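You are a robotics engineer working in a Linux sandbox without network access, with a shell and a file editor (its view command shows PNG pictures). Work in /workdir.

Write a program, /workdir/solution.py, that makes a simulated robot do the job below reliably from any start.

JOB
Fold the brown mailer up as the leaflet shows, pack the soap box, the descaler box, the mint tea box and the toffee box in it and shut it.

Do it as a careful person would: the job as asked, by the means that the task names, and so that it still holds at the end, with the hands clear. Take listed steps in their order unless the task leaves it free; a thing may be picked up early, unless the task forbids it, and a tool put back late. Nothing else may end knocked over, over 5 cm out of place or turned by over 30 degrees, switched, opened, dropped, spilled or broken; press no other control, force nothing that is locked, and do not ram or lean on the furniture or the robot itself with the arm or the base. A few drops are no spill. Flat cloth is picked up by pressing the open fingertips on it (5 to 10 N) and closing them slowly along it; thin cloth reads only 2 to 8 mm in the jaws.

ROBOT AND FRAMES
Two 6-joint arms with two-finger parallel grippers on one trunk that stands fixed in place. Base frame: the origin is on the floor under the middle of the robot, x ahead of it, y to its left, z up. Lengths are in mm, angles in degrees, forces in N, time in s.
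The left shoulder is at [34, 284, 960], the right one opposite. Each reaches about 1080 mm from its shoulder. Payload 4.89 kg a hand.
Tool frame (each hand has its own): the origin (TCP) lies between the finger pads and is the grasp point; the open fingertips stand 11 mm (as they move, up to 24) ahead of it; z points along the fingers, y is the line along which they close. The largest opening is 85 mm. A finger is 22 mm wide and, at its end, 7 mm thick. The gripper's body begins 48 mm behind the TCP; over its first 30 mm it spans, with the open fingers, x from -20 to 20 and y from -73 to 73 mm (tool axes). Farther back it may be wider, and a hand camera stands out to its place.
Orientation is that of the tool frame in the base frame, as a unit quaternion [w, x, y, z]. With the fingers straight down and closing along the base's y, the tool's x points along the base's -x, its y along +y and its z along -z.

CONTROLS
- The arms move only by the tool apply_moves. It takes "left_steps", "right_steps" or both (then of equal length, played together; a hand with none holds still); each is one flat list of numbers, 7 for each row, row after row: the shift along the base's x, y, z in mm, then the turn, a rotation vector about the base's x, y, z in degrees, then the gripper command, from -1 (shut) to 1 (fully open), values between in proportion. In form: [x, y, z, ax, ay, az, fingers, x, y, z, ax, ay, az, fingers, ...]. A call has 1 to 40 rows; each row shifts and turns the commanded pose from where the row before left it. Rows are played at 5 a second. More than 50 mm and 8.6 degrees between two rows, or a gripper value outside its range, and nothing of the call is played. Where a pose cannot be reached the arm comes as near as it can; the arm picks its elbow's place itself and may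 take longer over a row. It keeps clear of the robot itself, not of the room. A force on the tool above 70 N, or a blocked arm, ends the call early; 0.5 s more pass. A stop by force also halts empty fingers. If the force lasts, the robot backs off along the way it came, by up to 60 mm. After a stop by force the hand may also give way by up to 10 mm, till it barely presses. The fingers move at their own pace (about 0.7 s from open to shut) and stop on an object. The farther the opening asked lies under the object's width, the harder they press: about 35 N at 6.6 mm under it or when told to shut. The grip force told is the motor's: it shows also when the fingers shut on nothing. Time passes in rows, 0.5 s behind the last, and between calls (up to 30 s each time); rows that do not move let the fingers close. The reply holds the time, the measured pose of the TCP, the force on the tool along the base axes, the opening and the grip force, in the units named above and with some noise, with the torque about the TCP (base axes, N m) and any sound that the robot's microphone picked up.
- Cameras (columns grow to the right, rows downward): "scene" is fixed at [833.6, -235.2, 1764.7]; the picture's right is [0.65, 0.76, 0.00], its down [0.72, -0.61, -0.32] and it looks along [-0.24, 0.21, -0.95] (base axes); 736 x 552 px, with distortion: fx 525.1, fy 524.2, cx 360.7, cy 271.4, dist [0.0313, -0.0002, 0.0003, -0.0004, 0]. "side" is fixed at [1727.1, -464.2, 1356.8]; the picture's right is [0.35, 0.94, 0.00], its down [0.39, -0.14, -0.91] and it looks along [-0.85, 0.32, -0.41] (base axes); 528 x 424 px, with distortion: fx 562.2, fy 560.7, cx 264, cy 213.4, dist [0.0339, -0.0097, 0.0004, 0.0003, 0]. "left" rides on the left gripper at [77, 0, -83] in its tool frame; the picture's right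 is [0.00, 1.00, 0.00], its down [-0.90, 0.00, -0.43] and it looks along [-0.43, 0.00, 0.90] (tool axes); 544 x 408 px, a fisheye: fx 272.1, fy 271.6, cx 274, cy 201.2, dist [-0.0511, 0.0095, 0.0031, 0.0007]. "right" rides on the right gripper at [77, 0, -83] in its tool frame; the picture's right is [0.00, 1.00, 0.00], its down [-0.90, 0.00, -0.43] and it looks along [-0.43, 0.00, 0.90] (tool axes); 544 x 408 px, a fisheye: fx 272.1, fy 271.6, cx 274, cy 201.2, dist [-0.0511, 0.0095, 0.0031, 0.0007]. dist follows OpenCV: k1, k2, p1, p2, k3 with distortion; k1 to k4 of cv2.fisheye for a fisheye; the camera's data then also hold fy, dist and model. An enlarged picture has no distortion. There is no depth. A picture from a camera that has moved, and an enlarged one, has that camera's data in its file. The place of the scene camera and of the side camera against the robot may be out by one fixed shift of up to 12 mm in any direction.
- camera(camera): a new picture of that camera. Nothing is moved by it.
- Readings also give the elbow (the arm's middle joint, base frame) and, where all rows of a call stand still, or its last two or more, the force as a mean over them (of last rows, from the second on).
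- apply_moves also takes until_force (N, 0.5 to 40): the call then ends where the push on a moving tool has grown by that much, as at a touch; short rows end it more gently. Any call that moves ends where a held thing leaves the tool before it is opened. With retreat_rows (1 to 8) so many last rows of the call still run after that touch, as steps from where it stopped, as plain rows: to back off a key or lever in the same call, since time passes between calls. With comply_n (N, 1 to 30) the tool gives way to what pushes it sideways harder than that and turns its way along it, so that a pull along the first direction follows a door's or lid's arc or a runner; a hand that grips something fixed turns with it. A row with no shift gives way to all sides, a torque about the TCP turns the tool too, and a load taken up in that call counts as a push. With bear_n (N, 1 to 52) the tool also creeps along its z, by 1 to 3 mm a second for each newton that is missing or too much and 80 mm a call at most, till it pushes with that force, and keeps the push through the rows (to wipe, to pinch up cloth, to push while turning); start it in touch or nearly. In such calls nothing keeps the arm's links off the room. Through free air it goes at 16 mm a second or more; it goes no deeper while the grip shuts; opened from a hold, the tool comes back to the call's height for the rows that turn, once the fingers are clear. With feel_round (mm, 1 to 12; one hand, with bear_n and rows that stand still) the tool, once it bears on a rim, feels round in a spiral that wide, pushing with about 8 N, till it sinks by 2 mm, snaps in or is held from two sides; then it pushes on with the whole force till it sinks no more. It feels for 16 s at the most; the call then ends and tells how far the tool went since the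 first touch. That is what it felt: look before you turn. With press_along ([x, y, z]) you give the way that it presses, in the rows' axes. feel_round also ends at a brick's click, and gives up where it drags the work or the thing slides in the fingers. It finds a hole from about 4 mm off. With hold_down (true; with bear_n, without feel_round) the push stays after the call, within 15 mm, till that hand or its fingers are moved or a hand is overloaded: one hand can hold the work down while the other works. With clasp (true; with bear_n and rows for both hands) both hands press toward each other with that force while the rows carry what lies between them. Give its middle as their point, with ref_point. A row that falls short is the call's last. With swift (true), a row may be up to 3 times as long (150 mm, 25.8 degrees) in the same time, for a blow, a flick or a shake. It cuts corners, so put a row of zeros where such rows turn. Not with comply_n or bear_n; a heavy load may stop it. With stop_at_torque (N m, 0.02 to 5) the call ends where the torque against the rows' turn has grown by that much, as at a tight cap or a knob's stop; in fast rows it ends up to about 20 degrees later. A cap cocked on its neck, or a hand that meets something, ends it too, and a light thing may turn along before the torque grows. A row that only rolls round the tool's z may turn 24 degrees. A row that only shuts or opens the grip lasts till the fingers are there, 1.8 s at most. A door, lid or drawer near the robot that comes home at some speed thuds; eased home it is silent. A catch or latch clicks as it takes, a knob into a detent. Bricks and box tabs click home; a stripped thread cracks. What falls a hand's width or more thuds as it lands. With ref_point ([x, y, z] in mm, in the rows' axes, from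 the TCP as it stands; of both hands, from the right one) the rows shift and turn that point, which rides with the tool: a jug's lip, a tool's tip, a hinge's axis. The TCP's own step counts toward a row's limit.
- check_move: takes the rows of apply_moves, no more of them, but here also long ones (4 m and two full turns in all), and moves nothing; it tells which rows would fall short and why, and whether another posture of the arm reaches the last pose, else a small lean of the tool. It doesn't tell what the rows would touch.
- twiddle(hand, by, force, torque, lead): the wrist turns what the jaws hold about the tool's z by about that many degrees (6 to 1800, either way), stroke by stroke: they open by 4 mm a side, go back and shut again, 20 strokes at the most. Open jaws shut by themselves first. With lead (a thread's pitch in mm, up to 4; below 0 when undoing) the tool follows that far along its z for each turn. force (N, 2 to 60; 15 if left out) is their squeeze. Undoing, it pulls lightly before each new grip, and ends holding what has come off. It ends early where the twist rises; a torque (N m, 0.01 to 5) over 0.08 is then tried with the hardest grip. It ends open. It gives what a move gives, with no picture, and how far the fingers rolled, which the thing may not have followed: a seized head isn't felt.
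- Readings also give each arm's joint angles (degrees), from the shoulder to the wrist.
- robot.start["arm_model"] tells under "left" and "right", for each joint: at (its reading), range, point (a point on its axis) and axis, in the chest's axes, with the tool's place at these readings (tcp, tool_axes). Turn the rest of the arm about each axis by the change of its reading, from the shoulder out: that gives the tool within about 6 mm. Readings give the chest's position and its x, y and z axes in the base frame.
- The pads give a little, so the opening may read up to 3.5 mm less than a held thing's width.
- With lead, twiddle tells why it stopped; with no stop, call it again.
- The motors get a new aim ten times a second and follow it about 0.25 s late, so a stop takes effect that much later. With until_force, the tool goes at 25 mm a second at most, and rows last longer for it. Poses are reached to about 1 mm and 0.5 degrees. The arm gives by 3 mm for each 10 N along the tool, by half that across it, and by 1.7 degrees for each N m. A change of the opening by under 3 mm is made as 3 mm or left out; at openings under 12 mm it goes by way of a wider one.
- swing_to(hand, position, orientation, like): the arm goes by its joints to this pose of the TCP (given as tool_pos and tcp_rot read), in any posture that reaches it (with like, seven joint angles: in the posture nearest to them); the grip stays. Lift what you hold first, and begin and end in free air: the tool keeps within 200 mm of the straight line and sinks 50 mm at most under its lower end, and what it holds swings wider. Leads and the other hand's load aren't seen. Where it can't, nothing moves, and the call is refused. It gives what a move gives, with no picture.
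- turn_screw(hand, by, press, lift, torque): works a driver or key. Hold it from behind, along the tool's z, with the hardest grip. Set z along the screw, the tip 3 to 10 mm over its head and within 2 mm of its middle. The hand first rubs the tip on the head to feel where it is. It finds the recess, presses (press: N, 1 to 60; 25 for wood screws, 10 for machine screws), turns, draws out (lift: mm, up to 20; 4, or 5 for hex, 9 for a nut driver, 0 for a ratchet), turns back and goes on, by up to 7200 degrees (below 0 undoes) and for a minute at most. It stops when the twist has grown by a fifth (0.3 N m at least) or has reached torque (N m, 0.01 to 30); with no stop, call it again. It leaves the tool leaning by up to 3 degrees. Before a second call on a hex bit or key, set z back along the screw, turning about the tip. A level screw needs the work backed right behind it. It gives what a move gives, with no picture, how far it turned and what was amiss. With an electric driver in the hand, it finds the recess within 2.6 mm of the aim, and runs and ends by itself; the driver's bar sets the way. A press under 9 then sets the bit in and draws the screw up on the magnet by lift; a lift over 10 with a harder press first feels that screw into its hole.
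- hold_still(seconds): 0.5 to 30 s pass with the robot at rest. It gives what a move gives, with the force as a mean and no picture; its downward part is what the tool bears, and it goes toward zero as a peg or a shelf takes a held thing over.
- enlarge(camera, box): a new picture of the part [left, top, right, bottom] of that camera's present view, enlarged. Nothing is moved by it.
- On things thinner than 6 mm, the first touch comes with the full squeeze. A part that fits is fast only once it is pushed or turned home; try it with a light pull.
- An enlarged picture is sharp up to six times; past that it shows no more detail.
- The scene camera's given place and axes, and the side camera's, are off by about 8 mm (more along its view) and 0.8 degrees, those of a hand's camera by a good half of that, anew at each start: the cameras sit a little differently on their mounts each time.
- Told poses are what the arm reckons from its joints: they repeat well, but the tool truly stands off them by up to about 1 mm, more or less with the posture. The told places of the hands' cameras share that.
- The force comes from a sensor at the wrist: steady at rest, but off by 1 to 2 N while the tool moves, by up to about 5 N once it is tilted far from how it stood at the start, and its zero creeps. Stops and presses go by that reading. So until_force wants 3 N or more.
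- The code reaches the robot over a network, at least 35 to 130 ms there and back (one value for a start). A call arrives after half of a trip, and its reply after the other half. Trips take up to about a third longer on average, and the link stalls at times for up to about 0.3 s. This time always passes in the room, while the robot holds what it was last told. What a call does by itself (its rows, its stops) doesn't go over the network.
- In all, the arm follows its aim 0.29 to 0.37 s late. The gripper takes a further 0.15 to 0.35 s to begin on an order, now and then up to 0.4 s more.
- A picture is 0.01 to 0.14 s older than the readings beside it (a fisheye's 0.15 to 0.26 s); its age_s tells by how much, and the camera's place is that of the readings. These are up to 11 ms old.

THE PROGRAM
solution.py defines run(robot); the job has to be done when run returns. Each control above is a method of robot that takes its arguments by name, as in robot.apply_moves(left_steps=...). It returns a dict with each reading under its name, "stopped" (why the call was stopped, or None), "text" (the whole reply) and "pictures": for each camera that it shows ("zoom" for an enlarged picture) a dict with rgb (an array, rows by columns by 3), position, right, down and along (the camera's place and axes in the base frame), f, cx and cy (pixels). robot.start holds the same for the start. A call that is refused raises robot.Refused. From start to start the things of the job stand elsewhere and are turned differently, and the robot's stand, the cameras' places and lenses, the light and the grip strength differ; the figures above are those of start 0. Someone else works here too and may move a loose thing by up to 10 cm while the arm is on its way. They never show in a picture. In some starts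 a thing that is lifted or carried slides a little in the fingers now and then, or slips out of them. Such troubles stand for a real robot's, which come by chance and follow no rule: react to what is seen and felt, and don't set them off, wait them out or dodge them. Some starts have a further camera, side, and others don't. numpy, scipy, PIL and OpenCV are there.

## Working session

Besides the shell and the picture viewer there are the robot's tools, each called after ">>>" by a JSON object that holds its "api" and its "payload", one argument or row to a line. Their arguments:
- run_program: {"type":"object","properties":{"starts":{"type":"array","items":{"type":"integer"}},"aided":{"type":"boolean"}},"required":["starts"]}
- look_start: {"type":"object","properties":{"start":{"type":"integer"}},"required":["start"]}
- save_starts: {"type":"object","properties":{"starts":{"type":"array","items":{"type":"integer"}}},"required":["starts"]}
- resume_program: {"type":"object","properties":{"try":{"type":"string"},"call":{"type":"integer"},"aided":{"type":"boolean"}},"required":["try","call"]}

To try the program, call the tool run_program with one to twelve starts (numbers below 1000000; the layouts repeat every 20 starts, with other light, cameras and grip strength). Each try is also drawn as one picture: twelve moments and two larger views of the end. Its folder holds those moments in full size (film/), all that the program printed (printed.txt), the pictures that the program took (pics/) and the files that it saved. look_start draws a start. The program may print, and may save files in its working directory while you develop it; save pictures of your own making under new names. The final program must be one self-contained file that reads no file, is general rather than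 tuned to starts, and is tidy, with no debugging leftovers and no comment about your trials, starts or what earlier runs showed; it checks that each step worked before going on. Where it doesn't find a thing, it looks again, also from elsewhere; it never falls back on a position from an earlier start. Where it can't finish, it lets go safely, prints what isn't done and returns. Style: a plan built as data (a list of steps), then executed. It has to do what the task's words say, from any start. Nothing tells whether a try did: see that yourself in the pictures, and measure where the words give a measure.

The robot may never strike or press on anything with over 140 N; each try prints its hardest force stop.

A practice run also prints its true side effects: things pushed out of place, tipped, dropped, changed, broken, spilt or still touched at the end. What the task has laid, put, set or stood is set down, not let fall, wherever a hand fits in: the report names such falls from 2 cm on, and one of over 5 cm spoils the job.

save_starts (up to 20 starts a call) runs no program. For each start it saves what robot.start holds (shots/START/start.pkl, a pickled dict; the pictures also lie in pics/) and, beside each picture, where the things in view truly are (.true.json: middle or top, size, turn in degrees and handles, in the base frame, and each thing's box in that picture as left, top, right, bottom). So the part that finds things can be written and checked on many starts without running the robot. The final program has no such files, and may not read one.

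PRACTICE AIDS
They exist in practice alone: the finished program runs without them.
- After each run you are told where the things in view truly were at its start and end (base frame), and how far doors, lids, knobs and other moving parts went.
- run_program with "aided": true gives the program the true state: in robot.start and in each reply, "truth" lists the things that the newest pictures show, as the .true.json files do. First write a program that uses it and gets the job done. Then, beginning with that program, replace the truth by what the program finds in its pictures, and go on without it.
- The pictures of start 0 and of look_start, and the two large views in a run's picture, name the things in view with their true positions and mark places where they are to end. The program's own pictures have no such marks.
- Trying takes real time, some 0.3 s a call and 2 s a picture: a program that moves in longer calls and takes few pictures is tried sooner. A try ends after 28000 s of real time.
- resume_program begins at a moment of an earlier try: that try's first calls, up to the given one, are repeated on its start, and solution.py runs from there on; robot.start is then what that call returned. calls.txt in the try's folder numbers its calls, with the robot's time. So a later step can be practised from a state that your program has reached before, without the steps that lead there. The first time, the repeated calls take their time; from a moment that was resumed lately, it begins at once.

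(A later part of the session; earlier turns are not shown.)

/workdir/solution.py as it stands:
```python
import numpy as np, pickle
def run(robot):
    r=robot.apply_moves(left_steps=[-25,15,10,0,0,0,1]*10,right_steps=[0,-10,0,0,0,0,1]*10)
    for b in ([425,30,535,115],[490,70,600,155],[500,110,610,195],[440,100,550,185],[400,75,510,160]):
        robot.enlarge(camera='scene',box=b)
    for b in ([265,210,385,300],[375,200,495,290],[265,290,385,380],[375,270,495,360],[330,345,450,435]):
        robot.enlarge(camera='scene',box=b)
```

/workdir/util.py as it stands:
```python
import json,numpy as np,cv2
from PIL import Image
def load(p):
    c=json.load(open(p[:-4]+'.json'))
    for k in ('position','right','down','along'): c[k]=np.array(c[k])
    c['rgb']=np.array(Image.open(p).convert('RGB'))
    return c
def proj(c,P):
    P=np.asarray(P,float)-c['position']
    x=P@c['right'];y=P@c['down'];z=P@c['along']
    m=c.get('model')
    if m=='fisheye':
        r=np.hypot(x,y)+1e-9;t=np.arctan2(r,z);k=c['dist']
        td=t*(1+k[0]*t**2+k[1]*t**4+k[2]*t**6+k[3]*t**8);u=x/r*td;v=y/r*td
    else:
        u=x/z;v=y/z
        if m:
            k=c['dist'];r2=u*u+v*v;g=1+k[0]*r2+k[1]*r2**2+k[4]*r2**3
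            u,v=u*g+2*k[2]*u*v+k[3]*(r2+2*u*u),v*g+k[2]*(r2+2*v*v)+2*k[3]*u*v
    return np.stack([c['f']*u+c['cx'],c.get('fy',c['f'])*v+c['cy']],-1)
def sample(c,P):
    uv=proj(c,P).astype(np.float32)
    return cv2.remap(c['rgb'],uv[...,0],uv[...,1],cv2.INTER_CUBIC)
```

View /workdir/mine/blank.png

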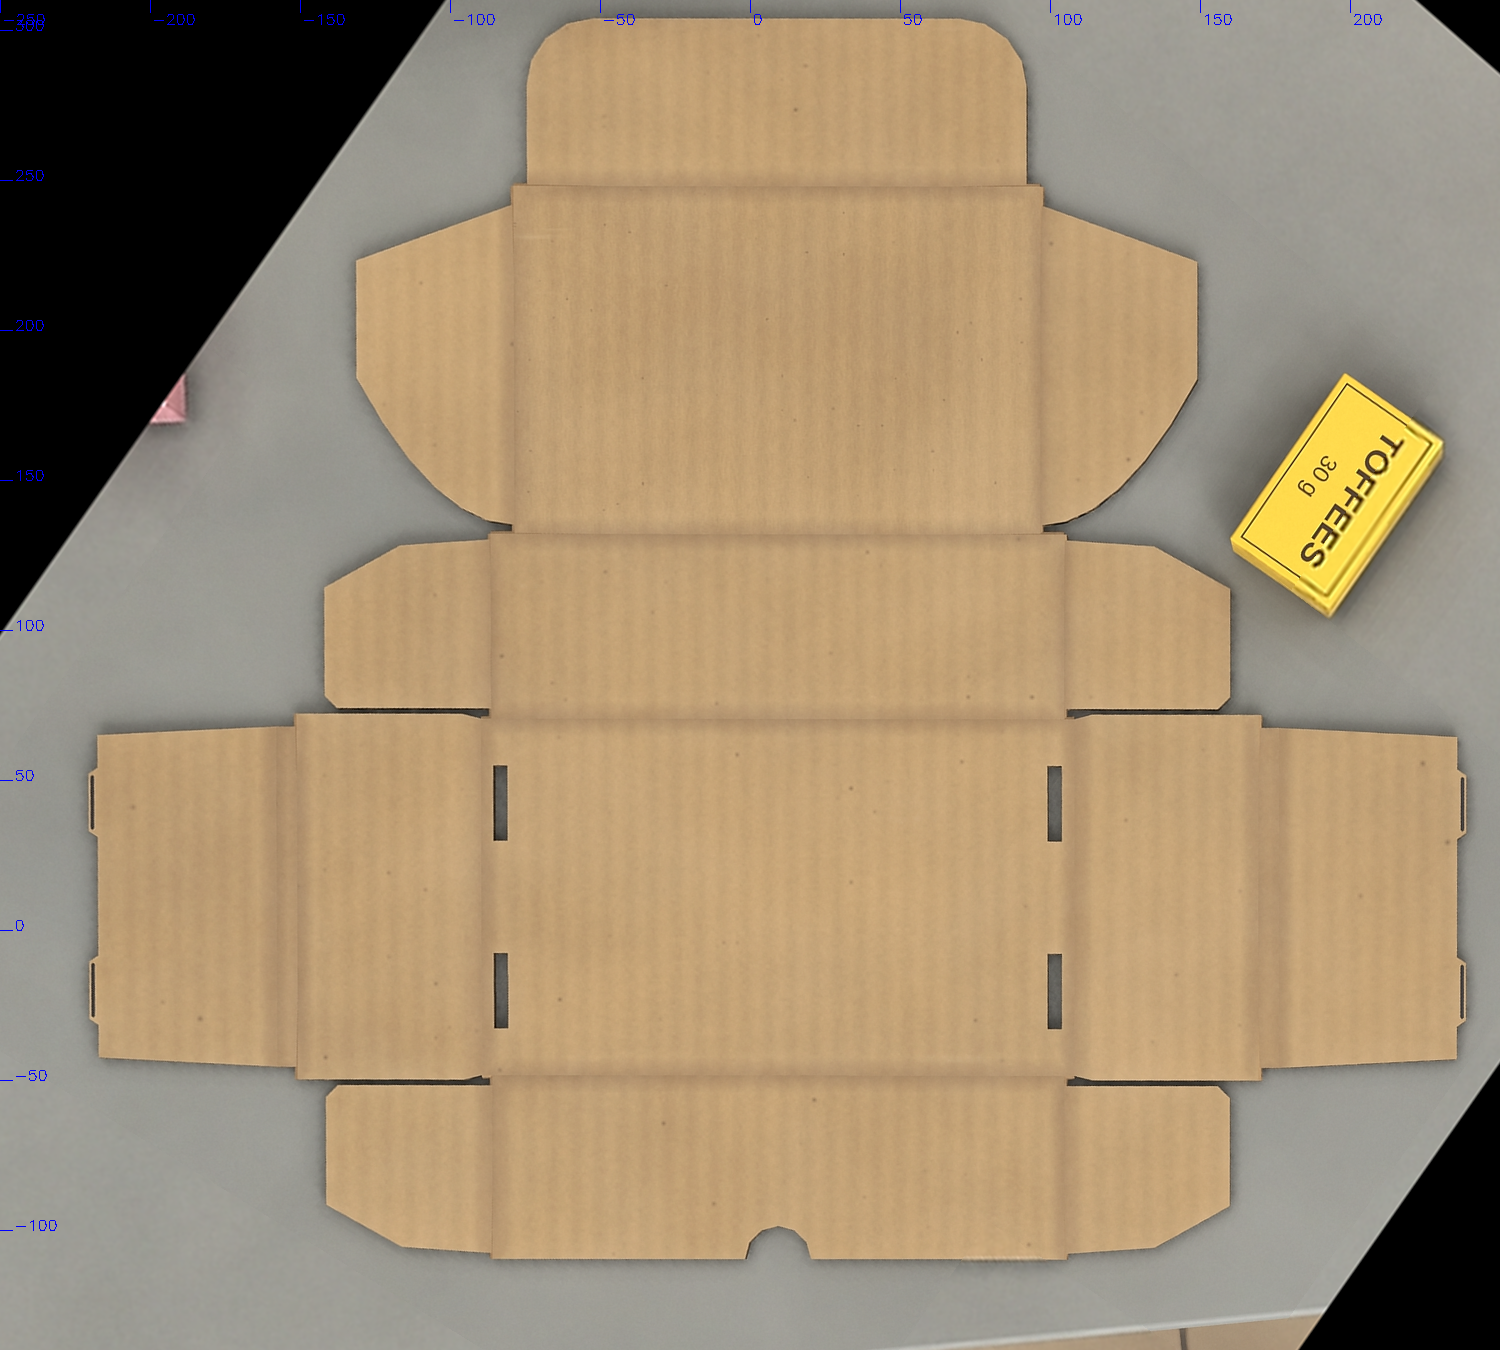

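```bash
cd /workdir
cat > lib.py <<'E'
import numpy as np
from scipy.spatial.transform import Rotation as Rot
H=('left','right')
def unit(v):
    v=np.asarray(v,float); return v/np.linalg.norm(v)
def sd(a): return np.sin(np.radians(a))
def cd(a): return np.cos(np.radians(a))
def ori(z,x):
    z=unit(z);x=np.asarray(x,float);x=unit(x-z*(x@z));return np.stack([x,np.cross(z,x),z],1)
def tiplen(w): return 11.0+np.sqrt(57.5**2-(w/2-5.6)**2)-44.1
class Rig:
    def __init__(s,robot):
        s.r=robot;s.last=robot.start;s.T={};s.n=0
        s.cmd={h:s.meas(h) for h in H}
        s.w={h:(0 if s.last[h+'_gripper_width']<4 else min(85,s.last[h+'_gripper_width'])) for h in H}
        s.see(s.last);s.o=np.zeros(3);s.M=np.eye(3)
    def see(s,r):
        s.now={}
        for t in r.get('truth') or []:
            k=t['name'].replace('brown mailer ','');s.T[k]=t;s.now[k]=t
    def frame(s,x=None,y=None,yaw=None):
        m=s.T.get('brown mailer')
        if x is None: x,y,yaw=m['centre'][0],m['centre'][1],m['yaw']
        s.o=np.array([x,y,740.]);s.M=Rot.from_euler('z',yaw,degrees=True).as_matrix()
    def meas(s,h):
        q=s.last[h+'_tcp_rot'];return np.array(s.last[h+'_tool_pos'],float),Rot.from_quat([*q[1:],q[0]]).as_matrix()
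    def tip(s,h,cmd=False):
        p,R=s.cmd[h] if cmd else s.meas(h);return s.M.T@(p+R[:,2]*tiplen(s.w[h])-s.o)
    def rot(s,h): return s.M.T@s.cmd[h][1]
    def force(s,h): return s.M.T@np.array(s.last[h+'_force'])
    def rows(s,h,way,v,w):
        p,R=s.cmd[h];g=s.w[h];segs=[]
        for q in way:
            tip,Q,g2=(list(q)+[None,None])[:3]
            g2=g if g2 is None else g2
            R2=R if Q is None else s.M@Q
            p2=s.o+s.M@np.asarray(tip,float)-R2[:,2]*tiplen(g2)
            rv=Rot.from_matrix(R2@R.T).as_rotvec(degrees=True)
            n=int(np.ceil(max(np.linalg.norm(p2-p)/v,np.linalg.norm(rv)/w,abs(g2-g)/25,1e-3)))
            segs.append((p2-p,rv,g,g2,n));p,R,g=p2,R2,g2
        return segs,(p,R),g
    def go(s,left=None,right=None,v=35,w=7,still=0,**kw):
        ways={h:x for h,x in zip(H,(left,right)) if x}
        S={h:s.rows(h,x,v,w) for h,x in ways.items()};rows={h:[] for h in S}
        for i in range(max(len(x) for x in ways.values())):
            n=max(S[h][0][i][4] for h in S if i<len(S[h][0]))
            for h in S:
                d,rv,g,g2,_=S[h][0][i] if i<len(S[h][0]) else (np.zeros(3),np.zeros(3),S[h][2],S[h][2],0)
                rows[h]+=[[*(d/n),*(rv/n),(g+(g2-g)*(k+1)/n)/42.5-1] for k in range(n)]
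        for h in S: rows[h]+=[[0]*6+[S[h][2]/42.5-1]]*still
        N=len(rows[h]);ok=True
        for i in range(0,N,40):
            s.last=s.r.apply_moves(**{h+'_steps':[round(float(a),4) for r in rows[h][i:i+40] for a in r] for h in S},**kw);s.n+=1
            s.see(s.last)
            if s.last['stopped']:
                print('   STOP',s.last['stopped'][:160]);ok=False;break
        for h in S:
            s.w[h]=S[h][2]
            s.cmd[h]=S[h][1] if ok and 'bear_n' not in kw and 'comply_n' not in kw else s.meas(h)
        return ok
    def log(s,tag=''):
        f=lambda v:'('+' '.join('%.1f'%a for a in v)+')'
        m=s.now.get('brown mailer')
        print('#%d'%s.n,tag,*[h[0].upper()+f(s.tip(h))+'F'+f(s.force(h)) for h in H],
              ' '.join('%s=%d'%(''.join(w[0] for w in k.split()),t['now']) for k,t in s.now.items() if t.get('now')),
              (m['centre'],m['yaw'],m['tilt']) if m else '')
    def zoom(s,cam,P=(0,0,30),half=160):
        c=s.cams[cam];d=s.o+s.M@np.array(P,float)-c['position'];z=d@c['along']
        u=c['f']*(d@c['right'])/z+c['cx'];v=c['f']*(d@c['down'])/z+c['cy'];r=c['f']*half/z
        r=s.r.enlarge(camera=cam,box=[max(0,int(u-r)),max(0,int(v-.75*r)),int(u+r),int(v+.75*r)]);s.n+=1;s.see(r);return r
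    def cam(s,cam):
        r=s.r.camera(camera=cam);s.n+=1;s.see(r);return r
E
cat > exp.py <<'E'
def run(robot):
    g=Rig(robot);g.cams=robot.start['pictures'];g.frame()
    RL=ori([0,-sd(25),-cd(25)],[0,1,0]);RR=ori([0,0,-1],[0,-1,0])
    g.go(left=[(g.tip('left')+[0,-120,30],),((0,35,120),RL,0),((0,35,12),)],right=[(g.tip('right'),),((40,-140,120),RR,0),((40,-140,12),)]);g.log('above')
    g.go(left=[((0,35,-3),)],v=2,until_force=4);g.log('touch');print(g.last['text'][:300])
    g.go(left=[(g.tip('left',1),)],still=5,bear_n=15,press_along=[0,0,-1],hold_down=True);g.log('hold');print(g.last['text'][:300])
    g.go(right=[((40,-140,-3),)],v=2,until_force=4);g.log('touch')
    g.go(right=[(g.tip('right',1),)],still=3);g.log('still')
    z=g.tip('right')[2]+.7
    g.go(right=[((40,-140,z),)],still=3);g.log('up')
    g.go(right=[((40,-120,z),)],v=2,until_force=4);g.log('edge')
    g.go(right=[(g.tip('right',1),)],still=3);g.log('still')
    g.zoom('side',(40,-120,60),120)
    y=g.tip('right')[1]+.5
    for a in (5,10,15,20,30,40,50):
        g.go(right=[((40,y+60*(1-cd(a)),z+60*sd(a)),)],v=4,still=3);g.log('a%d'%a)
    g.zoom('side',(40,-120,60),120)
    for a in (60,75,90,105,120,135,150):
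        zz=40 if a<=90 else 48*sd(a)
        yy=-59-11-1.5-(60*cd(a) if a<=90 else 48*cd(a))
        g.go(right=[((40,yy,zz+2),)],v=6,still=3);g.log('a%d'%a)
        g.go(right=[((40,yy-20,50),),((40,-135,40),)],v=12,still=3);g.log('  free')
    robot.hold_still(seconds=10);g.n+=1
    g.zoom('side',(40,-120,60),120);g.log('later')
E
cat lib.py exp.py > solution.py
```

```text
(no output)
```

>>> {"api": "run_program", "payload": {
  "starts": [16],
  "aided": true
}}

```text
start 16: the program ran to its end; ended at 87 s after 33 calls; force stops 0; side effects: welcome is still touched; picture: runs/004_start16/film.png
truly, at the start (base frame, mm): brown mailer middle [628.0, -80.0, 741.0], turned -2.0 degrees; soap box middle [338.0, -109.0, 749.0], turned 53.0 degrees; brown mailer inside top [628.0, -76.0, 743.0], turned -2.0 degrees; descaler box middle [402.0, 107.0, 748.0], turned -167.0 degrees; mint tea box middle [937.0, -102.0, 749.0], turned -131.0 degrees; toffee box middle [902.0, 95.0, 748.0], turned 140.0 degrees; leaflet middle [682.0, 317.0, 873.0], turned -6.0 degrees; brown mailer tuck flap middle [636.0, 182.0, 741.0], turned to -0.0 degrees (shut 90.0, open 0.0); brown mailer right front ear middle [746.0, -172.0, 741.0], turned to -0.0 degrees (shut 90.0, open 0.0); brown mailer front wall middle [625.0, -169.0, 741.0], turned to 0.0 degrees (shut 90.0, open 0.0); brown mailer lid middle [633.0, 98.0, 741.0], turned to -0.0 degrees (shut 90.0, open 0.0); brown mailer left lid wing middle [524.0, 102.0, 741.0], turned to 0.0 degrees (shut 90.0, open 0.0); brown mailer right lid wing middle [743.0, 95.0, 741.0], turned to 0.0 degrees (shut 90.0, open 0.0); brown mailer left front ear middle [504.0, -164.0, 741.0], turned to -0.0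 degrees (shut 90.0, open 0.0); brown mailer back wall middle [631.0, 10.0, 741.0], turned to -0.0 degrees (shut 90.0, open 0.0); brown mailer right outer wall middle [757.0, -84.0, 741.0], turned to -0.0 degrees (shut 90.0, open 0.0)
truly, at the end (base frame, mm): brown mailer middle [629.0, -80.0, 741.0], turned -2.0 degrees; soap box middle [338.0, -109.0, 749.0], turned 53.0 degrees; brown mailer inside top [629.0, -76.0, 743.0], turned -2.0 degrees; descaler box middle [402.0, 107.0, 748.0], turned -167.0 degrees; mint tea box middle [937.0, -102.0, 749.0], turned -131.0 degrees; toffee box middle [902.0, 95.0, 748.0], turned 140.0 degrees; brown mailer back wall middle [631.0, 10.0, 742.0], turned to 0.0 degrees (shut 90.0, open 0.0); brown mailer front wall middle [626.0, -169.0, 742.0], turned to 0.2 degrees (shut 90.0, open 0.0); brown mailer right front ear middle [747.0, -172.0, 742.0], turned to -0.0 degrees (shut 90.0, open 0.0); brown mailer right back ear middle [752.0, 5.0, 742.0], turned to 0.0 degrees (shut 90.0, open 0.0); brown mailer left back ear middle [510.0, 12.0, 742.0], turned to 0.0 degrees (shut 90.0, open 0.0); brown mailer lid middle [634.0, 98.0, 742.0], turned to -0.0 degrees (shut 90.0, open 0.0); brown mailer right outer wall middle [758.0, -84.0, 742.0], turned to 0.0 degrees (shut 90.0, open 0.0); brown mailer left outer wall middle [500.0, -76.0, 742.0], turned to 0.0 degrees (shut 90.0, open 0.0); brown mailer right wall top middle [791.0, -85.0, 742.0], turned to -0.0 degrees (shut 90.0, open 0.0); brown mailer left wall top middle [466.0, -75.0, 742.0], turned to -0.0 degrees (shut 90.0, open 0.0)
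truly, parts that move: brown mailer tuck flap turns from 90 (shut) to 0 (open) degrees: -0 at the start, -0 to -0 on the way, -0 at the end; brown mailer right front ear turns from 90 (shut) to 0 (open) degrees: -0 at the start, -0 to -0 on the way, -0 at the end; brown mailer front wall turns from 90 (shut) to 0 (open) degrees: 0 at the start, 0 to 0.2 on the way, 0.2 at the end; brown mailer lid turns from 90 (shut) to 0 (open) degrees: -0 at the start, -0.1 to -0 on the way, -0 at the end; brown mailer left lid wing turns from 90 (shut) to 0 (open) degrees: 0 at the start, 0 to 0 on the way, 0 at the end; brown mailer right lid wing turns from 90 (shut) to 0 (open) degrees: 0 at the start, 0 to 0 on the way, 0 at the end; brown mailer left front ear turns from 90 (shut) to 0 (open) degrees: -0 at the start, -0 to -0 on the way, 0 at the end; brown mailer back wall turns from 90 (shut) to 0 (open) degrees: -0 at the start, -0 to -0 on the way, 0 at the end
-2.0 2.9 14.5) R(40.5 -130.7 5.2)F(0.2 -0.7 0.6) fw=0 l=0 ([628.0, -80.0, 741.0], -2.0, 0)
#11 a10 L(0.7 34.6 7.2)F(-2.0 3.0 14.6) R(40.7 -130.2 10.7)F(-0.2 -0.5 -0.6) fw=0 l=0 ([628.0, -80.0, 741.0], -2.0, 0)
#12 a15 L(0.7 34.6 7.2)F(-2.1 3.0 14.4) R(40.5 -128.7 16.1)F(-0.1 -0.5 -0.4) fw=0 ([628.0, -80.0, 741.0], -2.0, 0)
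#13 a20 L(0.7 34.6 7.2)F(-2.2 2.7 14.5) R(40.4 -127.3 20.8)F(-0.2 0.3 0.1) fw=0 ([628.0, -80.0, 741.0], -2.0, 0)
#14 a30 L(0.7 34.6 7.2)F(-2.1 2.8 14.3) R(40.3 -122.6 30.1)F(-0.1 -0.3 -0.1) fw=0 ([628.0, -80.0, 741.0], -2.0, 0)
#15 a40 L(0.8 34.6 7.2)F(-1.8 2.7 14.3) R(40.7 -116.7 39.1)F(0.1 -0.4 -0.4) fw=0 ([628.0, -80.0, 741.0], -2.0, 0)
#16 a50 L(0.8 34.5 7.2)F(-1.6 2.8 14.4) R(40.3 -109.4 46.2)F(1.1 0.1 0.2) fw=0 ([628.0, -80.0, 741.0], -2.0, 0)
#18 a60 L(0.8 34.5 7.2)F(-1.7 3.0 14.5) R(40.7 -101.5 42.5)F(-0.2 -0.4 0.7) fw=0 ([628.0, -80.0, 741.0], -2.0, 0)
#19   free L(0.8 34.5 7.2)F(-1.4 3.1 14.3) R(40.9 -134.6 40.5)F(-0.2 0.8 0.9) fw=0 ([628.0, -80.0, 741.0], -2.0, 0)
#20 a75 L(0.8 34.5 7.2)F(-1.4 2.8 14.1) R(40.6 -87.3 41.8)F(0.7 -0.7 0.5) fw=0 ([628.0, -80.0, 741.0], -2.0, 0)
#21   free L(0.9 34.4 7.0)F(-1.3 2.8 14.3) R(41.1 -134.5 40.2)F(0.4 0.4 0.3) fw=0 ([628.0, -80.0, 741.0], -2.0, 0)
#22 a90 L(0.9 34.4 7.0)F(-1.4 2.8 14.3) R(40.5 -71.2 42.2)F(0.2 -0.1 -0.2) fw=0 ([628.0, -80.0, 741.0], -2.0, 0)
#23   free L(0.9 34.4 7.0)F(-1.3 2.8 14.2) R(40.9 -134.6 40.6)F(0.3 0.5 -0.6) fw=0 ([628.0, -80.0, 741.0], -2.0, 0)
#24 a105 L(0.9 34.3 7.0)F(-1.2 2.7 14.1) R(41.1 -59.5 48.2)F(-0.3 -0.4 0.3) fw=0 ([628.0, -80.0, 741.0], -2.0, 0)
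#25   free L(0.9 34.2 7.0)F(-1.0 2.5 14.2) R(40.9 -135.4 39.6)F(0.4 -0.3 0.5) fw=0 ([628.0, -80.0, 741.0], -2.0, 0)
#26 a120 L(1.0 34.2 7.0)F(-1.1 2.7 14.2) R(40.8 -48.3 43.1)F(-0.2 -0.6 -0.2) fw=0 ([629.0, -80.0, 741.0], -2.0, 0)
#27   free L(1.0 34.2 7.0)F(-1.1 2.7 14.2) R(40.9 -135.0 39.1)F(-0.2 0.1 0.4) fw=0 ([629.0, -80.0, 741.0], -2.0, 0)
#28 a135 L(1.0 34.2 7.0)F(-1.0 2.5 14.2) R(40.9 -38.4 35.9)F(0.4 -0.9 -0.2) fw=0 ([629.0, -80.0, 741.0], -2.0, 0)
#29   free L(1.0 34.2 7.0)F(-0.9 2.1 14.2) R(41.4 -136.3 40.2)F(0.9 -0.1 -0.4) fw=0 ([629.0, -80.0, 741.0], -2.0, 0)
#30 a150 L(1.0 34.2 7.0)F(-0.5 2.6 14.3) R(41.1 -31.8 25.2)F(-0.3 -0.3 0.0) fw=0 ([629.0, -80.0, 741.0], -2.0, 0)
#31   free L(1.0 34.3 7.0)F(-0.7 2.6 14.2) R(41.0 -136.9 39.7)F(0.3 0.6 0.3) fw=0 ([629.0, -80.0, 741.0], -2.0, 0)
#33 later L(1.0 34.3 7.0)F(-0.7 2.6 14.2) R(41.0 -136.9 39.7)F(0.3 0.6 0.3) fw=0 ([629.0, -80.0, 741.0], -2.0, 0)
```

```bash
cd /workdir; d=$(ls -d runs/* | tail -1); cat $d/printed.txt; ls $d/pics | grep png
```

```text
#1 above L(-0.1 34.3 12.9)F(-0.0 0.8 -0.3) R(40.3 -139.7 11.5)F(0.6 0.3 0.5)  ([628.0, -80.0, 741.0], -2.0, 0)
   STOP stopped in row 5 (left hand): the force on the tool changed by as much as was asked; the commanded pose now lies on the row's line, as far along as the tool got
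#2 touch L(0.2 34.4 7.7)F(0.7 1.4 -0.4) R(40.4 -139.7 11.5)F(1.1 0.4 0.4)  ([628.0, -80.0, 741.0], -2.0, 0)
clock: 6.8
left_tool_pos: [629.8, -35.5, 769.6]
left_tcp_rot: [0.149, 0.703, 0.678, -0.156]
left_force: [0.7, 1.4, -0.4]
left_moment: [-0.19, 0.1, -0.03]
left_gripper_width: 0.0
left_gripper_force: 12.6
left_joint angles: [20.2, 44.3, 0.0, 93.2, 145.7, 66.4, -70.2]
left_elbow: [336.2, 311.1, 1264.1]
#3 hold L(0.2 34.2 7.2)F(-3.3 2.4 14.6) R(40.1 -139.7 11.8)F(1.1 0.4 0.3)  ([628.0, -80.0, 741.0], -2.0, 0)
clock: 8.7
left_tool_pos: [629.8, -35.6, 769.1]
left_tcp_rot: [0.151, 0.703, 0.677, -0.156]
left_force: [-3.2, 2.5, 14.6]
left_mean force: [-2.91, 2.5, 13.59]
left_still pressing with: 15
left_moment: [-0.17, 0.2, -0.03]
left_gripper_width: 0.0
left_gripper_force: 12.1
left_joint angles: [20.1, 44.4
   STOP stopped in row 8 (right hand): the force on the tool changed by as much as was asked; the commanded pose now lies on the row's line, as far along as the tool go
#4 touch L(0.3 34.2 7.2)F(-3.0 2.3 14.4) R(39.6 -139.6 -0.4)F(0.2 0.5 0.4)  ([628.0, -80.0, 741.0], -2.0, 0)
#5 still L(0.3 34.2 7.2)F(-2.9 2.1 14.6) R(39.7 -139.5 -0.2)F(0.2 0.5 0.1)  ([628.0, -80.0, 741.0], -2.0, 0)
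#6 up L(0.3 34.2 7.2)F(-3.1 2.2 14.6) R(40.4 -139.7 0.5)F(-0.6 0.5 0.3)  ([628.0, -80.0, 741.0], -2.0, 0)
   STOP stopped in row 7 (right hand): the force on the tool changed by as much as was asked; the commanded pose now lies on the row's line, as far along as the tool go
#7 edge L(0.6 34.6 7.2)F(-2.1 3.2 14.3) R(40.2 -131.0 0.8)F(-0.1 0.2 0.1) fw=0 l=0 ([628.0, -80.0, 741.0], -2.0, 0)
#8 still L(0.6 34.6 7.2)F(-2.3 3.1 14.3) R(40.3 -131.2 0.9)F(0.0 -0.1 0.1) fw=0 l=0 ([628.0, -80.0, 741.0], -2.0, 0)
#10 a5 L(0.7 34.6 7.2)F(-2.0 2.9 14.5) R(40.5 -130.7 5.2)F(0.2 -0.7 0.6) fw=0 l=0 ([628.0, -80.0, 741.0], -2.0, 0)
#11 a10 L(0.7 34.6 7.2)F(-2.0 3.0 14.6) R(40.7 -130.2 10.7)F(-0.2 -0.5 -0.6) fw=0 l=0 ([628.0, -80.0, 741.0], -2.0, 0)
#12 a15 L(0.7 34.6 7.2)F(-2.1 3.0 14.4) R(40.5 -128.7 16.1)F(-0.1 -0.5 -0.4) fw=0 ([628.0, -80.0, 741.0], -2.0, 0)
#13 a20 L(0.7 34.6 7.2)F(-2.2 2.7 14.5) R(40.4 -127.3 20.8)F(-0.2 0.3 0.1) fw=0 ([628.0, -80.0, 741.0], -2.0, 0)
#14 a30 L(0.7 34.6 7.2)F(-2.1 2.8 14.3) R(40.3 -122.6 30.1)F(-0.1 -0.3 -0.1) fw=0 ([628.0, -80.0, 741.0], -2.0, 0)
#15 a40 L(0.8 34.6 7.2)F(-1.8 2.7 14.3) R(40.7 -116.7 39.1)F(0.1 -0.4 -0.4) fw=0 ([628.0, -80.0, 741.0], -2.0, 0)
#16 a50 L(0.8 34.5 7.2)F(-1.6 2.8 14.4) R(40.3 -109.4 46.2)F(1.1 0.1 0.2) fw=0 ([628.0, -80.0, 741.0], -2.0, 0)
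#18 a60 L(0.8 34.5 7.2)F(-1.7 3.0 14.5) R(40.7 -101.5 42.5)F(-0.2 -0.4 0.7) fw=0 ([628.0, -80.0, 741.0], -2.0, 0)
#19   free L(0.8 34.5 7.2)F(-1.4 3.1 14.3) R(40.9 -134.6 40.5)F(-0.2 0.8 0.9) fw=0 ([628.0, -80.0, 741.0], -2.0, 0)
#20 a75 L(0.8 34.5 7.2)F(-1.4 2.8 14.1) R(40.6 -87.3 41.8)F(0.7 -0.7 0.5) fw=0 ([628.0, -80.0, 741.0], -2.0, 0)
#21   free L(0.9 34.4 7.0)F(-1.3 2.8 14.3) R(41.1 -134.5 40.2)F(0.4 0.4 0.3) fw=0 ([628.0, -80.0, 741.0], -2.0, 0)
#22 a90 L(0.9 34.4 7.0)F(-1.4 2.8 14.3) R(40.5 -71.2 42.2)F(0.2 -0.1 -0.2) fw=0 ([628.0, -80.0, 741.0], -2.0, 0)
#23   free L(0.9 34.4 7.0)F(-1.3 2.8 14.2) R(40.9 -134.6 40.6)F(0.3 0.5 -0.6) fw=0 ([628.0, -80.0, 741.0], -2.0, 0)
#24 a105 L(0.9 34.3 7.0)F(-1.2 2.7 14.1) R(41.1 -59.5 48.2)F(-0.3 -0.4 0.3) fw=0 ([628.0, -80.0, 741.0], -2.0, 0)
#25   free L(0.9 34.2 7.0)F(-1.0 2.5 14.2) R(40.9 -135.4 39.6)F(0.4 -0.3 0.5) fw=0 ([628.0, -80.0, 741.0], -2.0, 0)
#26 a120 L(1.0 34.2 7.0)F(-1.1 2.7 14.2) R(40.8 -48.3 43.1)F(-0.2 -0.6 -0.2) fw=0 ([629.0, -80.0, 741.0], -2.0, 0)
#27   free L(1.0 34.2 7.0)F(-1.1 2.7 14.2) R(40.9 -135.0 39.1)F(-0.2 0.1 0.4) fw=0 ([629.0, -80.0, 741.0], -2.0, 0)
#28 a135 L(1.0 34.2 7.0)F(-1.0 2.5 14.2) R(40.9 -38.4 35.9)F(0.4 -0.9 -0.2) fw=0 ([629.0, -80.0, 741.0], -2.0, 0)
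#29   free L(1.0 34.2 7.0)F(-0.9 2.1 14.2) R(41.4 -136.3 40.2)F(0.9 -0.1 -0.4) fw=0 ([629.0, -80.0, 741.0], -2.0, 0)
#30 a150 L(1.0 34.2 7.0)F(-0.5 2.6 14.3) R(41.1 -31.8 25.2)F(-0.3 -0.3 0.0) fw=0 ([629.0, -80.0, 741.0], -2.0, 0)
#31   free L(1.0 34.3 7.0)F(-0.7 2.6 14.2) R(41.0 -136.9 39.7)F(0.3 0.6 0.3) fw=0 ([629.0, -80.0, 741.0], -2.0, 0)
#33 later L(1.0 34.3 7.0)F(-0.7 2.6 14.2) R(41.0 -136.9 39.7)F(0.3 0.6 0.3) fw=0 ([629.0, -80.0, 741.0], -2.0, 0)
000_left.png
000_right.png
000_scene.png
000_side.png
012_zoom.png
022_zoom.png
046_zoom.png
```

```bash
cd /workdir; cat >> lib.py <<'E'
import builtins
def print(*a):
    with open('log.txt','a') as f: builtins.print(*a,file=f)
E
cat > exp.py <<'E'
def run(robot):
    g=Rig(robot);g.cams=robot.start['pictures'];g.frame()
    mode=g.o[0]<650
    RL=ori([0,-sd(25),-cd(25)],[0,1,0]);RR=ori([0,0,-1],[0,-1,0])
    g.go(left=[(g.tip('left')+[0,-120,30],),((0,35,120),RL,0),((0,35,10),)],right=[(g.tip('right'),),((40,-134,120),RR,0),((40,-134,1),)],v=45,w=8);g.log('above')
    g.go(left=[(g.tip('left',1),)],still=5,bear_n=20,press_along=[0,0,-1],hold_down=True);g.log('hold')
    e=np.array([40,-134,.7])-g.tip('right')
    g.go(right=[(g.tip('right',1)+e,)]);g.log('up');g.cmd['right']=g.meas('right')
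    if mode:
        d=list(g.M[:,1])
        g.go(right=[(g.tip('right',1),)],still=6,bear_n=6,press_along=d);g.log('edge')
        x,y,z=g.tip('right',1)
        g.go(right=[((x,y,z),)]*3+[((x,y+60*(1-cd(a)),z+60*sd(a)),) for a in (3,6,10,15,20,25,30)],v=4,bear_n=6,press_along=d);g.log('lift')
    else:
        g.go(right=[((40,-128.5,.7),)],still=2);g.log('edge')
        g.go(right=[((40,-128.5,.7),)],still=2);g.log('again')
        x,y,z=g.tip('right',1)
        for A in ((3,6),(10,15),(20,25,30)):
            g.go(right=[((x,y+60*(1-cd(a)),z+60*sd(a)),) for a in A],v=4,still=2);g.log('lift')
    g.zoom('side',(40,-120,60),120)
    g.go(right=[((40,-129+60*(1-cd(a)),z+58*sd(a)),) for a in (35,40,45)],v=5,still=2);g.log('45')
    for a in (60,90,120,150):
        zz=40 if a<=90 else 48*sd(a)
        yy=-59-11-1.5-(60*cd(a) if a<=90 else 48*cd(a))
        g.go(right=[((40,min(yy,-45),42),),((40,yy,zz+2),)],v=12,still=3);g.log('a%d'%a);print(g.last.get('right_mean force'))
        g.go(right=[((40,yy-20,50),),((40,-135,40),)],v=20);g.log('  free')
    robot.hold_still(seconds=4);g.n+=1
    g.zoom('side',(40,-120,60),120);g.log('later')
E
cat lib.py exp.py > solution.py
```

```text
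(no output)
```

>>> {"api": "run_program", "payload": {
  "starts": [16,9],
  "aided": true
}}

```text
start 16: the program ran to its end; ended at 38 s after 17 calls; force stops 0; side effects: welcome is still touched; picture: runs/005_start16/film.png
truly, at the start (base frame, mm): brown mailer middle [628.0, -80.0, 741.0], turned -2.0 degrees; soap box middle [338.0, -109.0, 749.0], turned 53.0 degrees; brown mailer inside top [628.0, -76.0, 743.0], turned -2.0 degrees; descaler box middle [402.0, 107.0, 748.0], turned -167.0 degrees; mint tea box middle [937.0, -102.0, 749.0], turned -131.0 degrees; toffee box middle [902.0, 95.0, 748.0], turned 140.0 degrees; leaflet middle [682.0, 317.0, 873.0], turned -6.0 degrees; brown mailer tuck flap middle [636.0, 182.0, 741.0], turned to -0.0 degrees (shut 90.0, open 0.0); brown mailer right front ear middle [746.0, -172.0, 741.0], turned to -0.0 degrees (shut 90.0, open 0.0); brown mailer front wall middle [625.0, -169.0, 741.0], turned to 0.0 degrees (shut 90.0, open 0.0); brown mailer lid middle [633.0, 98.0, 741.0], turned to -0.0 degrees (shut 90.0, open 0.0); brown mailer left lid wing middle [524.0, 102.0, 741.0], turned to 0.0 degrees (shut 90.0, open 0.0); brown mailer right lid wing middle [743.0, 95.0, 741.0], turned to 0.0 degrees (shut 90.0, open 0.0); brown mailer left front ear middle [504.0, -164.0, 741.0], turned to -0.0 degrees (shut 90.0, open 0.0); brown mailer back wall middle [631.0, 10.0, 741.0], turned to -0.0 degrees (shut 90.0, open 0.0); brown mailer right outer wall middle [757.0, -84.0, 741.0], turned to -0.0 degrees (shut 90.0, open 0.0)
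truly, at the end (base frame, mm): brown mailer middle [629.0, -80.0, 741.0], turned -2.0 degrees; soap box middle [338.0, -109.0, 749.0], turned 53.0 degrees; brown mailer inside top [629.0, -76.0, 743.0], turned -2.0 degrees; descaler box middle [402.0, 107.0, 748.0], turned -167.0 degrees; mint tea box middle [937.0, -102.0, 749.0], turned -131.0 degrees; toffee box middle [902.0, 95.0, 748.0], turned 140.0 degrees; brown mailer back wall middle [631.0, 10.0, 741.0], turned to 0.0 degrees (shut 90.0, open 0.0); brown mailer front wall middle [626.0, -169.0, 742.0], turned to -0.0 degrees (shut 90.0, open 0.0); brown mailer right front ear middle [747.0, -171.0, 742.0], turned to 0.3 degrees (shut 90.0, open 0.0); brown mailer right back ear middle [752.0, 5.0, 742.0], turned to 0.0 degrees (shut 90.0, open 0.0); brown mailer left back ear middle [510.0, 12.0, 742.0], turned to 0.0 degrees (shut 90.0, open 0.0); brown mailer lid middle [634.0, 98.0, 742.0], turned to 0.1 degrees (shut 90.0, open 0.0); brown mailer right outer wall middle [757.0, -84.0, 742.0], turned to 0.1 degrees (shut 90.0, open 0.0); brown mailer left outer wall middle [500.0, -76.0, 742.0], turned to 0.2 degrees (shut 90.0, open 0.0); brown mailer right wall top middle [791.0, -85.0, 742.0], turned to -0.0 degrees (shut 90.0, open 0.0); brown mailer left wall top middle [466.0, -75.0, 742.0], turned to -0.0 degrees (shut 90.0, open 0.0)
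truly, parts that move: brown mailer tuck flap turns from 90 (shut) to 0 (open) degrees: -0 at the start, -0 to -0 on the way, -0 at the end; brown mailer right front ear turns from 90 (shut) to 0 (open) degrees: -0 at the start, -0 to 0.3 on the way, 0.3 at the end; brown mailer front wall turns from 90 (shut) to 0 (open) degrees: 0 at the start, 0 to 0 on the way, -0 at the end; brown mailer lid turns from 90 (shut) to 0 (open) degrees: -0 at the start, -0 to 0.1 on the way, 0.1 at the end; brown mailer left lid wing turns from 90 (shut) to 0 (open) degrees: 0 at the start, 0 to 0 on the way, 0 at the end; brown mailer right lid wing turns from 90 (shut) to 0 (open) degrees: 0 at the start, 0 to 0 on the way, 0 at the end; brown mailer left front ear turns from 90 (shut) to 0 (open) degrees: -0 at the start, -0 to 0.3 on the way, 0.3 at the end; brown mailer back wall turns from 90 (shut) to 0 (open) degrees: -0 at the start, -0 to -0 on the way, 0 at the end

start 9: the program ran to its end; ended at 40 s after 20 calls; force stops 0; side effects: welcome is still touched; picture: runs/005_start9/film.png
truly, at the start (base frame, mm): brown mailer middle [675.0, -65.0, 741.0], turned -20.0 degrees; soap box middle [447.0, -163.0, 749.0], turned 67.0 degrees; brown mailer inside top [677.0, -62.0, 743.0], turned -20.0 degrees; descaler box middle [363.0, 83.0, 748.0], turned -143.0 degrees; mint tea box middle [1002.0, -89.0, 749.0], turned -147.0 degrees; toffee box middle [996.0, 62.0, 748.0], turned -132.0 degrees; leaflet middle [686.0, 348.0, 873.0], turned 0.0 degrees; brown mailer front wall middle [644.0, -149.0, 741.0], turned to 0.0 degrees (shut 90.0, open 0.0); brown mailer left lid wing middle [635.0, 140.0, 741.0], turned to 0.0 degrees (shut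 90.0, open 0.0); brown mailer tuck flap middle [766.0, 180.0, 741.0], turned to -0.0 degrees (shut 90.0, open 0.0); brown mailer right front ear middle [758.0, -190.0, 741.0], turned to -0.0 degrees (shut 90.0, open 0.0); brown mailer left front ear middle [531.0, -106.0, 741.0], turned to -0.0 degrees (shut 90.0, open 0.0); brown mailer lid middle [737.0, 101.0, 741.0], turned to -0.0 degrees (shut 90.0, open 0.0); brown mailer left back ear middle [592.0, 59.0, 741.0], turned to 0.0 degrees (shut 90.0, open 0.0); brown mailer right outer wall middle [796.0, -110.0, 741.0], turned to -0.0 degrees (shut 90.0, open 0.0); brown mailer right wall top middle [828.0, -122.0, 741.0], turned to 0.0 degrees (shut 90.0, open 0.0)
truly, at the end (base frame, mm): brown mailer middle [677.0, -65.0, 741.0], turned -20.0 degrees; soap box middle [447.0, -163.0, 749.0], turned 67.0 degrees; brown mailer inside top [678.0, -62.0, 743.0], turned -20.0 degrees; descaler box middle [363.0, 83.0, 748.0], turned -143.0 degrees; mint tea box middle [1002.0, -89.0, 749.0], turned -147.0 degrees; toffee box middle [996.0, 62.0, 748.0], turned -132.0 degrees; brown mailer back wall middle [708.0, 19.0, 741.0], turned to 0.0 degrees (shut 90.0, open 0.0); brown mailer front wall middle [646.0, -149.0, 742.0], turned to 0.1 degrees (shut 90.0, open 0.0); brown mailer right front ear middle [761.0, -190.0, 742.0], turned to -0.0 degrees (shut 90.0, open 0.0); brown mailer left back ear middle [593.0, 59.0, 742.0], turned to 0.0 degrees (shut 90.0, open 0.0); brown mailer right back ear middle [821.0, -24.0, 742.0], turned to 0.0 degrees (shut 90.0, open 0.0); brown mailer lid middle [738.0, 101.0, 742.0], turned to 0.1 degrees (shut 90.0, open 0.0); brown mailer left outer wall middle [556.0,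 -21.0, 742.0], turned to 0.0 degrees (shut 90.0, open 0.0); brown mailer right outer wall middle [798.0, -110.0, 741.0], turned to 0.0 degrees (shut 90.0, open 0.0); brown mailer left wall top middle [524.0, -10.0, 742.0], turned to -0.0 degrees (shut 90.0, open 0.0); brown mailer right wall top middle [830.0, -121.0, 742.0], turned to -0.0 degrees (shut 90.0, open 0.0)
truly, parts that move: brown mailer front wall turns from 90 (shut) to 0 (open) degrees: 0 at the start, 0 to 4.9 on the way, 0.1 at the end; brown mailer left lid wing turns from 90 (shut) to 0 (open) degrees: 0 at the start, 0 to 0 on the way, 0 at the end; brown mailer tuck flap turns from 90 (shut) to 0 (open) degrees: -0 at the start, -0 to -0 on the way, -0 at the end; brown mailer right front ear turns from 90 (shut) to 0 (open) degrees: -0 at the start, -0 to -0 on the way, -0 at the end; brown mailer left front ear turns from 90 (shut) to 0 (open) degrees: -0 at the start, -0 to -0 on the way, -0 at the end; brown mailer lid turns from 90 (shut) to 0 (open) degrees: -0 at the start, -0 to 0.2 on the way, 0.1 at the end; brown mailer left back ear turns from 90 (shut) to 0 (open) degrees: 0 at the start, 0 to 0 on the way, 0 at the end; brown mailer right outer wall turns from 90 (shut) to 0 (open) degrees: -0 at the start, -0 to -0 on the way, 0 at the end
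```

```bash
cd /workdir; for d in $(ls -d runs/* | tail -2); do echo $d; cat $d/log.txt; ls $d/pics | grep zoom.png; done
```

```text
runs/005_start16
#1 above L(0.1 34.4 9.6)F(0.8 1.4 -0.5) R(40.6 -134.3 1.6)F(0.6 -0.6 0.9)  ([628.0, -80.0, 741.0], -2.0, 0)
#2 hold L(0.4 34.3 7.2)F(-4.6 1.7 20.8) R(40.1 -135.0 1.8)F(0.3 -0.2 0.4)  ([628.0, -80.0, 741.0], -2.0, 0)
#3 up L(0.4 34.2 7.2)F(-5.1 1.8 20.7) R(40.2 -133.3 1.2)F(0.1 -0.4 0.2)  ([628.0, -80.0, 741.0], -2.0, 0)
#4 edge L(0.6 34.4 7.2)F(-4.4 2.7 20.9) R(40.2 -130.9 0.7)F(0.7 -6.6 1.2)  ([628.0, -80.0, 741.0], -2.0, 0)
#5 lift L(0.9 34.7 7.2)F(-2.2 3.5 20.0) R(39.9 -118.6 31.3)F(0.9 -0.6 -0.2) rfe=0 l=0 row=0 low=0 lfe=0 ([628.0, -80.0, 741.0], -2.0, 0)
#7 45 L(0.9 34.7 7.2)F(-2.2 3.3 19.6) R(40.1 -111.7 40.9)F(-0.2 -0.2 -1.1) rfe=0 l=0 row=0 low=0 ([628.0, -80.0, 741.0], -2.0, 0)
#8 a60 L(0.9 34.7 7.2)F(-2.1 3.5 19.7) R(40.3 -101.6 41.6)F(-0.5 -0.4 0.6) rfe=0 l=0 row=0 low=0 ([628.0, -80.0, 741.0], -2.0, 0)
[-0.29, -0.2, 0.47]
#9   free L(0.9 34.7 7.2)F(-2.3 3.5 19.7) R(39.8 -135.3 39.1)F(0.2 0.4 0.5) rfe=0 l=0 row=0 low=0 ([628.0, -80.0, 741.0], -2.0, 0)
#10 a90 L(0.9 34.7 7.2)F(-2.2 3.2 19.8) R(40.1 -71.6 40.8)F(0.4 -0.1 -0.3) rfe=0 row=0 l=0 low=0 ([628.0, -80.0, 741.0], -2.0, 0)
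[0.41, -0.03, -0.29]
#11   free L(1.0 34.6 7.2)F(-1.9 3.4 19.5) R(40.7 -135.4 38.9)F(0.5 0.3 0.9) rfe=0 l=0 row=0 low=0 ([628.0, -80.0, 741.0], -2.0, 0)
#12 a120 L(1.0 34.6 7.2)F(-1.7 2.5 19.6) R(40.4 -47.5 42.5)F(0.3 -0.1 -0.4) rfe=0 row=0 l=0 low=0 ([628.0, -80.0, 741.0], -2.0, 0)
[0.31, -0.1, -0.39]
#13   free L(1.0 34.6 7.2)F(-1.8 3.7 19.9) R(40.9 -135.4 38.9)F(0.4 0.6 1.3) rfe=0 l=0 row=0 low=0 ([628.0, -80.0, 741.0], -2.0, 0)
#14 a150 L(1.0 34.6 7.2)F(-1.9 2.7 19.6) R(40.8 -30.7 24.5)F(0.2 0.1 0.2) row=0 rfe=0 l=0 low=0 ([628.0, -80.0, 741.0], -2.0, 0)
[0.39, 0.37, 0.14]
#15   free L(1.0 34.6 7.2)F(-1.5 2.9 19.7) R(41.6 -136.0 38.4)F(0.3 0.1 0.0) rfe=0 l=0 row=0 low=0 ([628.0, -80.0, 741.0], -2.0, 0)
#17 later L(1.0 34.6 7.2)F(-1.5 2.9 19.7) R(41.6 -136.0 38.4)F(0.3 0.1 0.0) rfe=0 l=0 row=0 low=0 ([629.0, -80.0, 741.0], -2.0, 0)
008_zoom.png
023_zoom.png
runs/005_start9
#1 above L(-0.5 35.0 11.3)F(1.4 1.1 0.7) R(39.3 -133.5 0.6)F(0.1 0.6 0.2)  ([675.0, -65.0, 741.0], -20.0, 0)
#2 hold L(-0.1 35.1 6.6)F(-4.9 0.8 20.2) R(39.0 -133.6 0.9)F(0.4 0.8 0.2)  ([676.0, -66.0, 741.0], -20.0, 0)
#3 up L(-0.0 35.1 6.6)F(-4.7 0.6 20.4) R(40.1 -134.2 0.8)F(-0.2 0.0 0.2)  ([676.0, -66.0, 741.0], -20.0, 0)
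#4 edge L(0.1 35.3 6.7)F(-4.2 1.0 19.9) R(40.2 -130.8 0.1)F(0.1 -4.9 1.0)  ([676.0, -65.0, 741.0], -20.0, 0)
#5 again L(0.1 35.3 6.7)F(-4.0 1.1 20.0) R(40.2 -130.8 0.1)F(0.2 -4.8 0.7)  ([676.0, -65.0, 741.0], -20.0, 0)
#6 lift L(0.3 35.3 6.7)F(-3.9 1.3 20.0) R(40.5 -130.3 5.7)F(0.2 -2.9 -1.1) bw=0 fw=4 ([676.0, -65.0, 742.0], -20.0, 0)
#7 lift L(0.9 35.8 6.8)F(-2.8 1.5 19.7) R(39.7 -126.9 16.5)F(-0.2 0.6 0.2) fw=0 l=0 ([677.0, -65.0, 741.0], -20.0, 0)
#8 lift L(0.9 35.8 6.8)F(-2.9 1.9 19.5) R(39.9 -121.5 29.9)F(-0.1 0.1 0.0) fw=0 l=0 ([677.0, -65.0, 741.0], -20.0, 0)
#10 45 L(0.9 35.8 6.8)F(-2.7 1.8 19.5) R(40.2 -112.2 41.9)F(0.4 0.5 0.5) fw=0 l=0 ([677.0, -65.0, 741.0], -20.0, 0)
#11 a60 L(0.9 35.8 6.8)F(-2.5 1.5 19.3) R(40.2 -101.8 41.8)F(-0.2 0.2 0.0) fw=0 l=0 ([677.0, -65.0, 741.0], -20.0, 0)
[0.13, 0.32, 0.05]
#12   free L(1.0 35.7 6.8)F(-2.5 1.8 19.7) R(39.5 -135.4 40.0)F(-0.3 0.8 0.5) fw=0 l=0 ([677.0, -65.0, 741.0], -20.0, 0)
#13 a90 L(1.0 35.7 6.8)F(-2.3 1.4 19.4) R(39.8 -72.3 41.2)F(0.8 0.5 0.3) fw=0 l=0 ([677.0, -65.0, 741.0], -20.0, 0)
[0.94, 0.25, 0.39]
#14   free L(1.0 35.7 6.8)F(-2.3 2.0 19.7) R(39.9 -135.0 39.2)F(0.1 0.7 0.3) fw=0 l=0 ([677.0, -65.0, 741.0], -20.0, 0)
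#15 a120 L(1.1 35.7 6.8)F(-1.9 1.1 19.6) R(39.7 -48.3 42.8)F(0.5 0.1 0.1) fw=0 l=0 ([677.0, -65.0, 741.0], -20.0, 0)
[0.56, 0.08, 0.16]
#16   free L(1.1 35.7 6.8)F(-2.2 2.1 19.3) R(39.5 -135.3 39.2)F(0.3 0.2 0.8) fw=0 l=0 ([677.0, -65.0, 741.0], -20.0, 0)
#17 a150 L(1.2 35.7 6.8)F(-1.7 1.2 19.4) R(39.2 -30.5 24.6)F(-0.3 -0.0 0.8) fw=0 l=0 ([677.0, -65.0, 741.0], -20.0, 0)
[-0.1, 0.22, 0.67]
#18   free L(1.2 35.6 6.8)F(-2.0 1.8 19.2) R(39.6 -135.8 39.2)F(0.3 0.3 0.7) fw=0 l=0 ([677.0, -65.0, 741.0], -20.0, 0)
#20 later L(1.2 35.6 6.8)F(-2.0 1.8 19.2) R(39.6 -135.8 39.2)F(0.3 0.3 0.7) fw=0 l=0 ([677.0, -65.0, 741.0], -20.0, 0)
011_zoom.png
026_zoom.png
```

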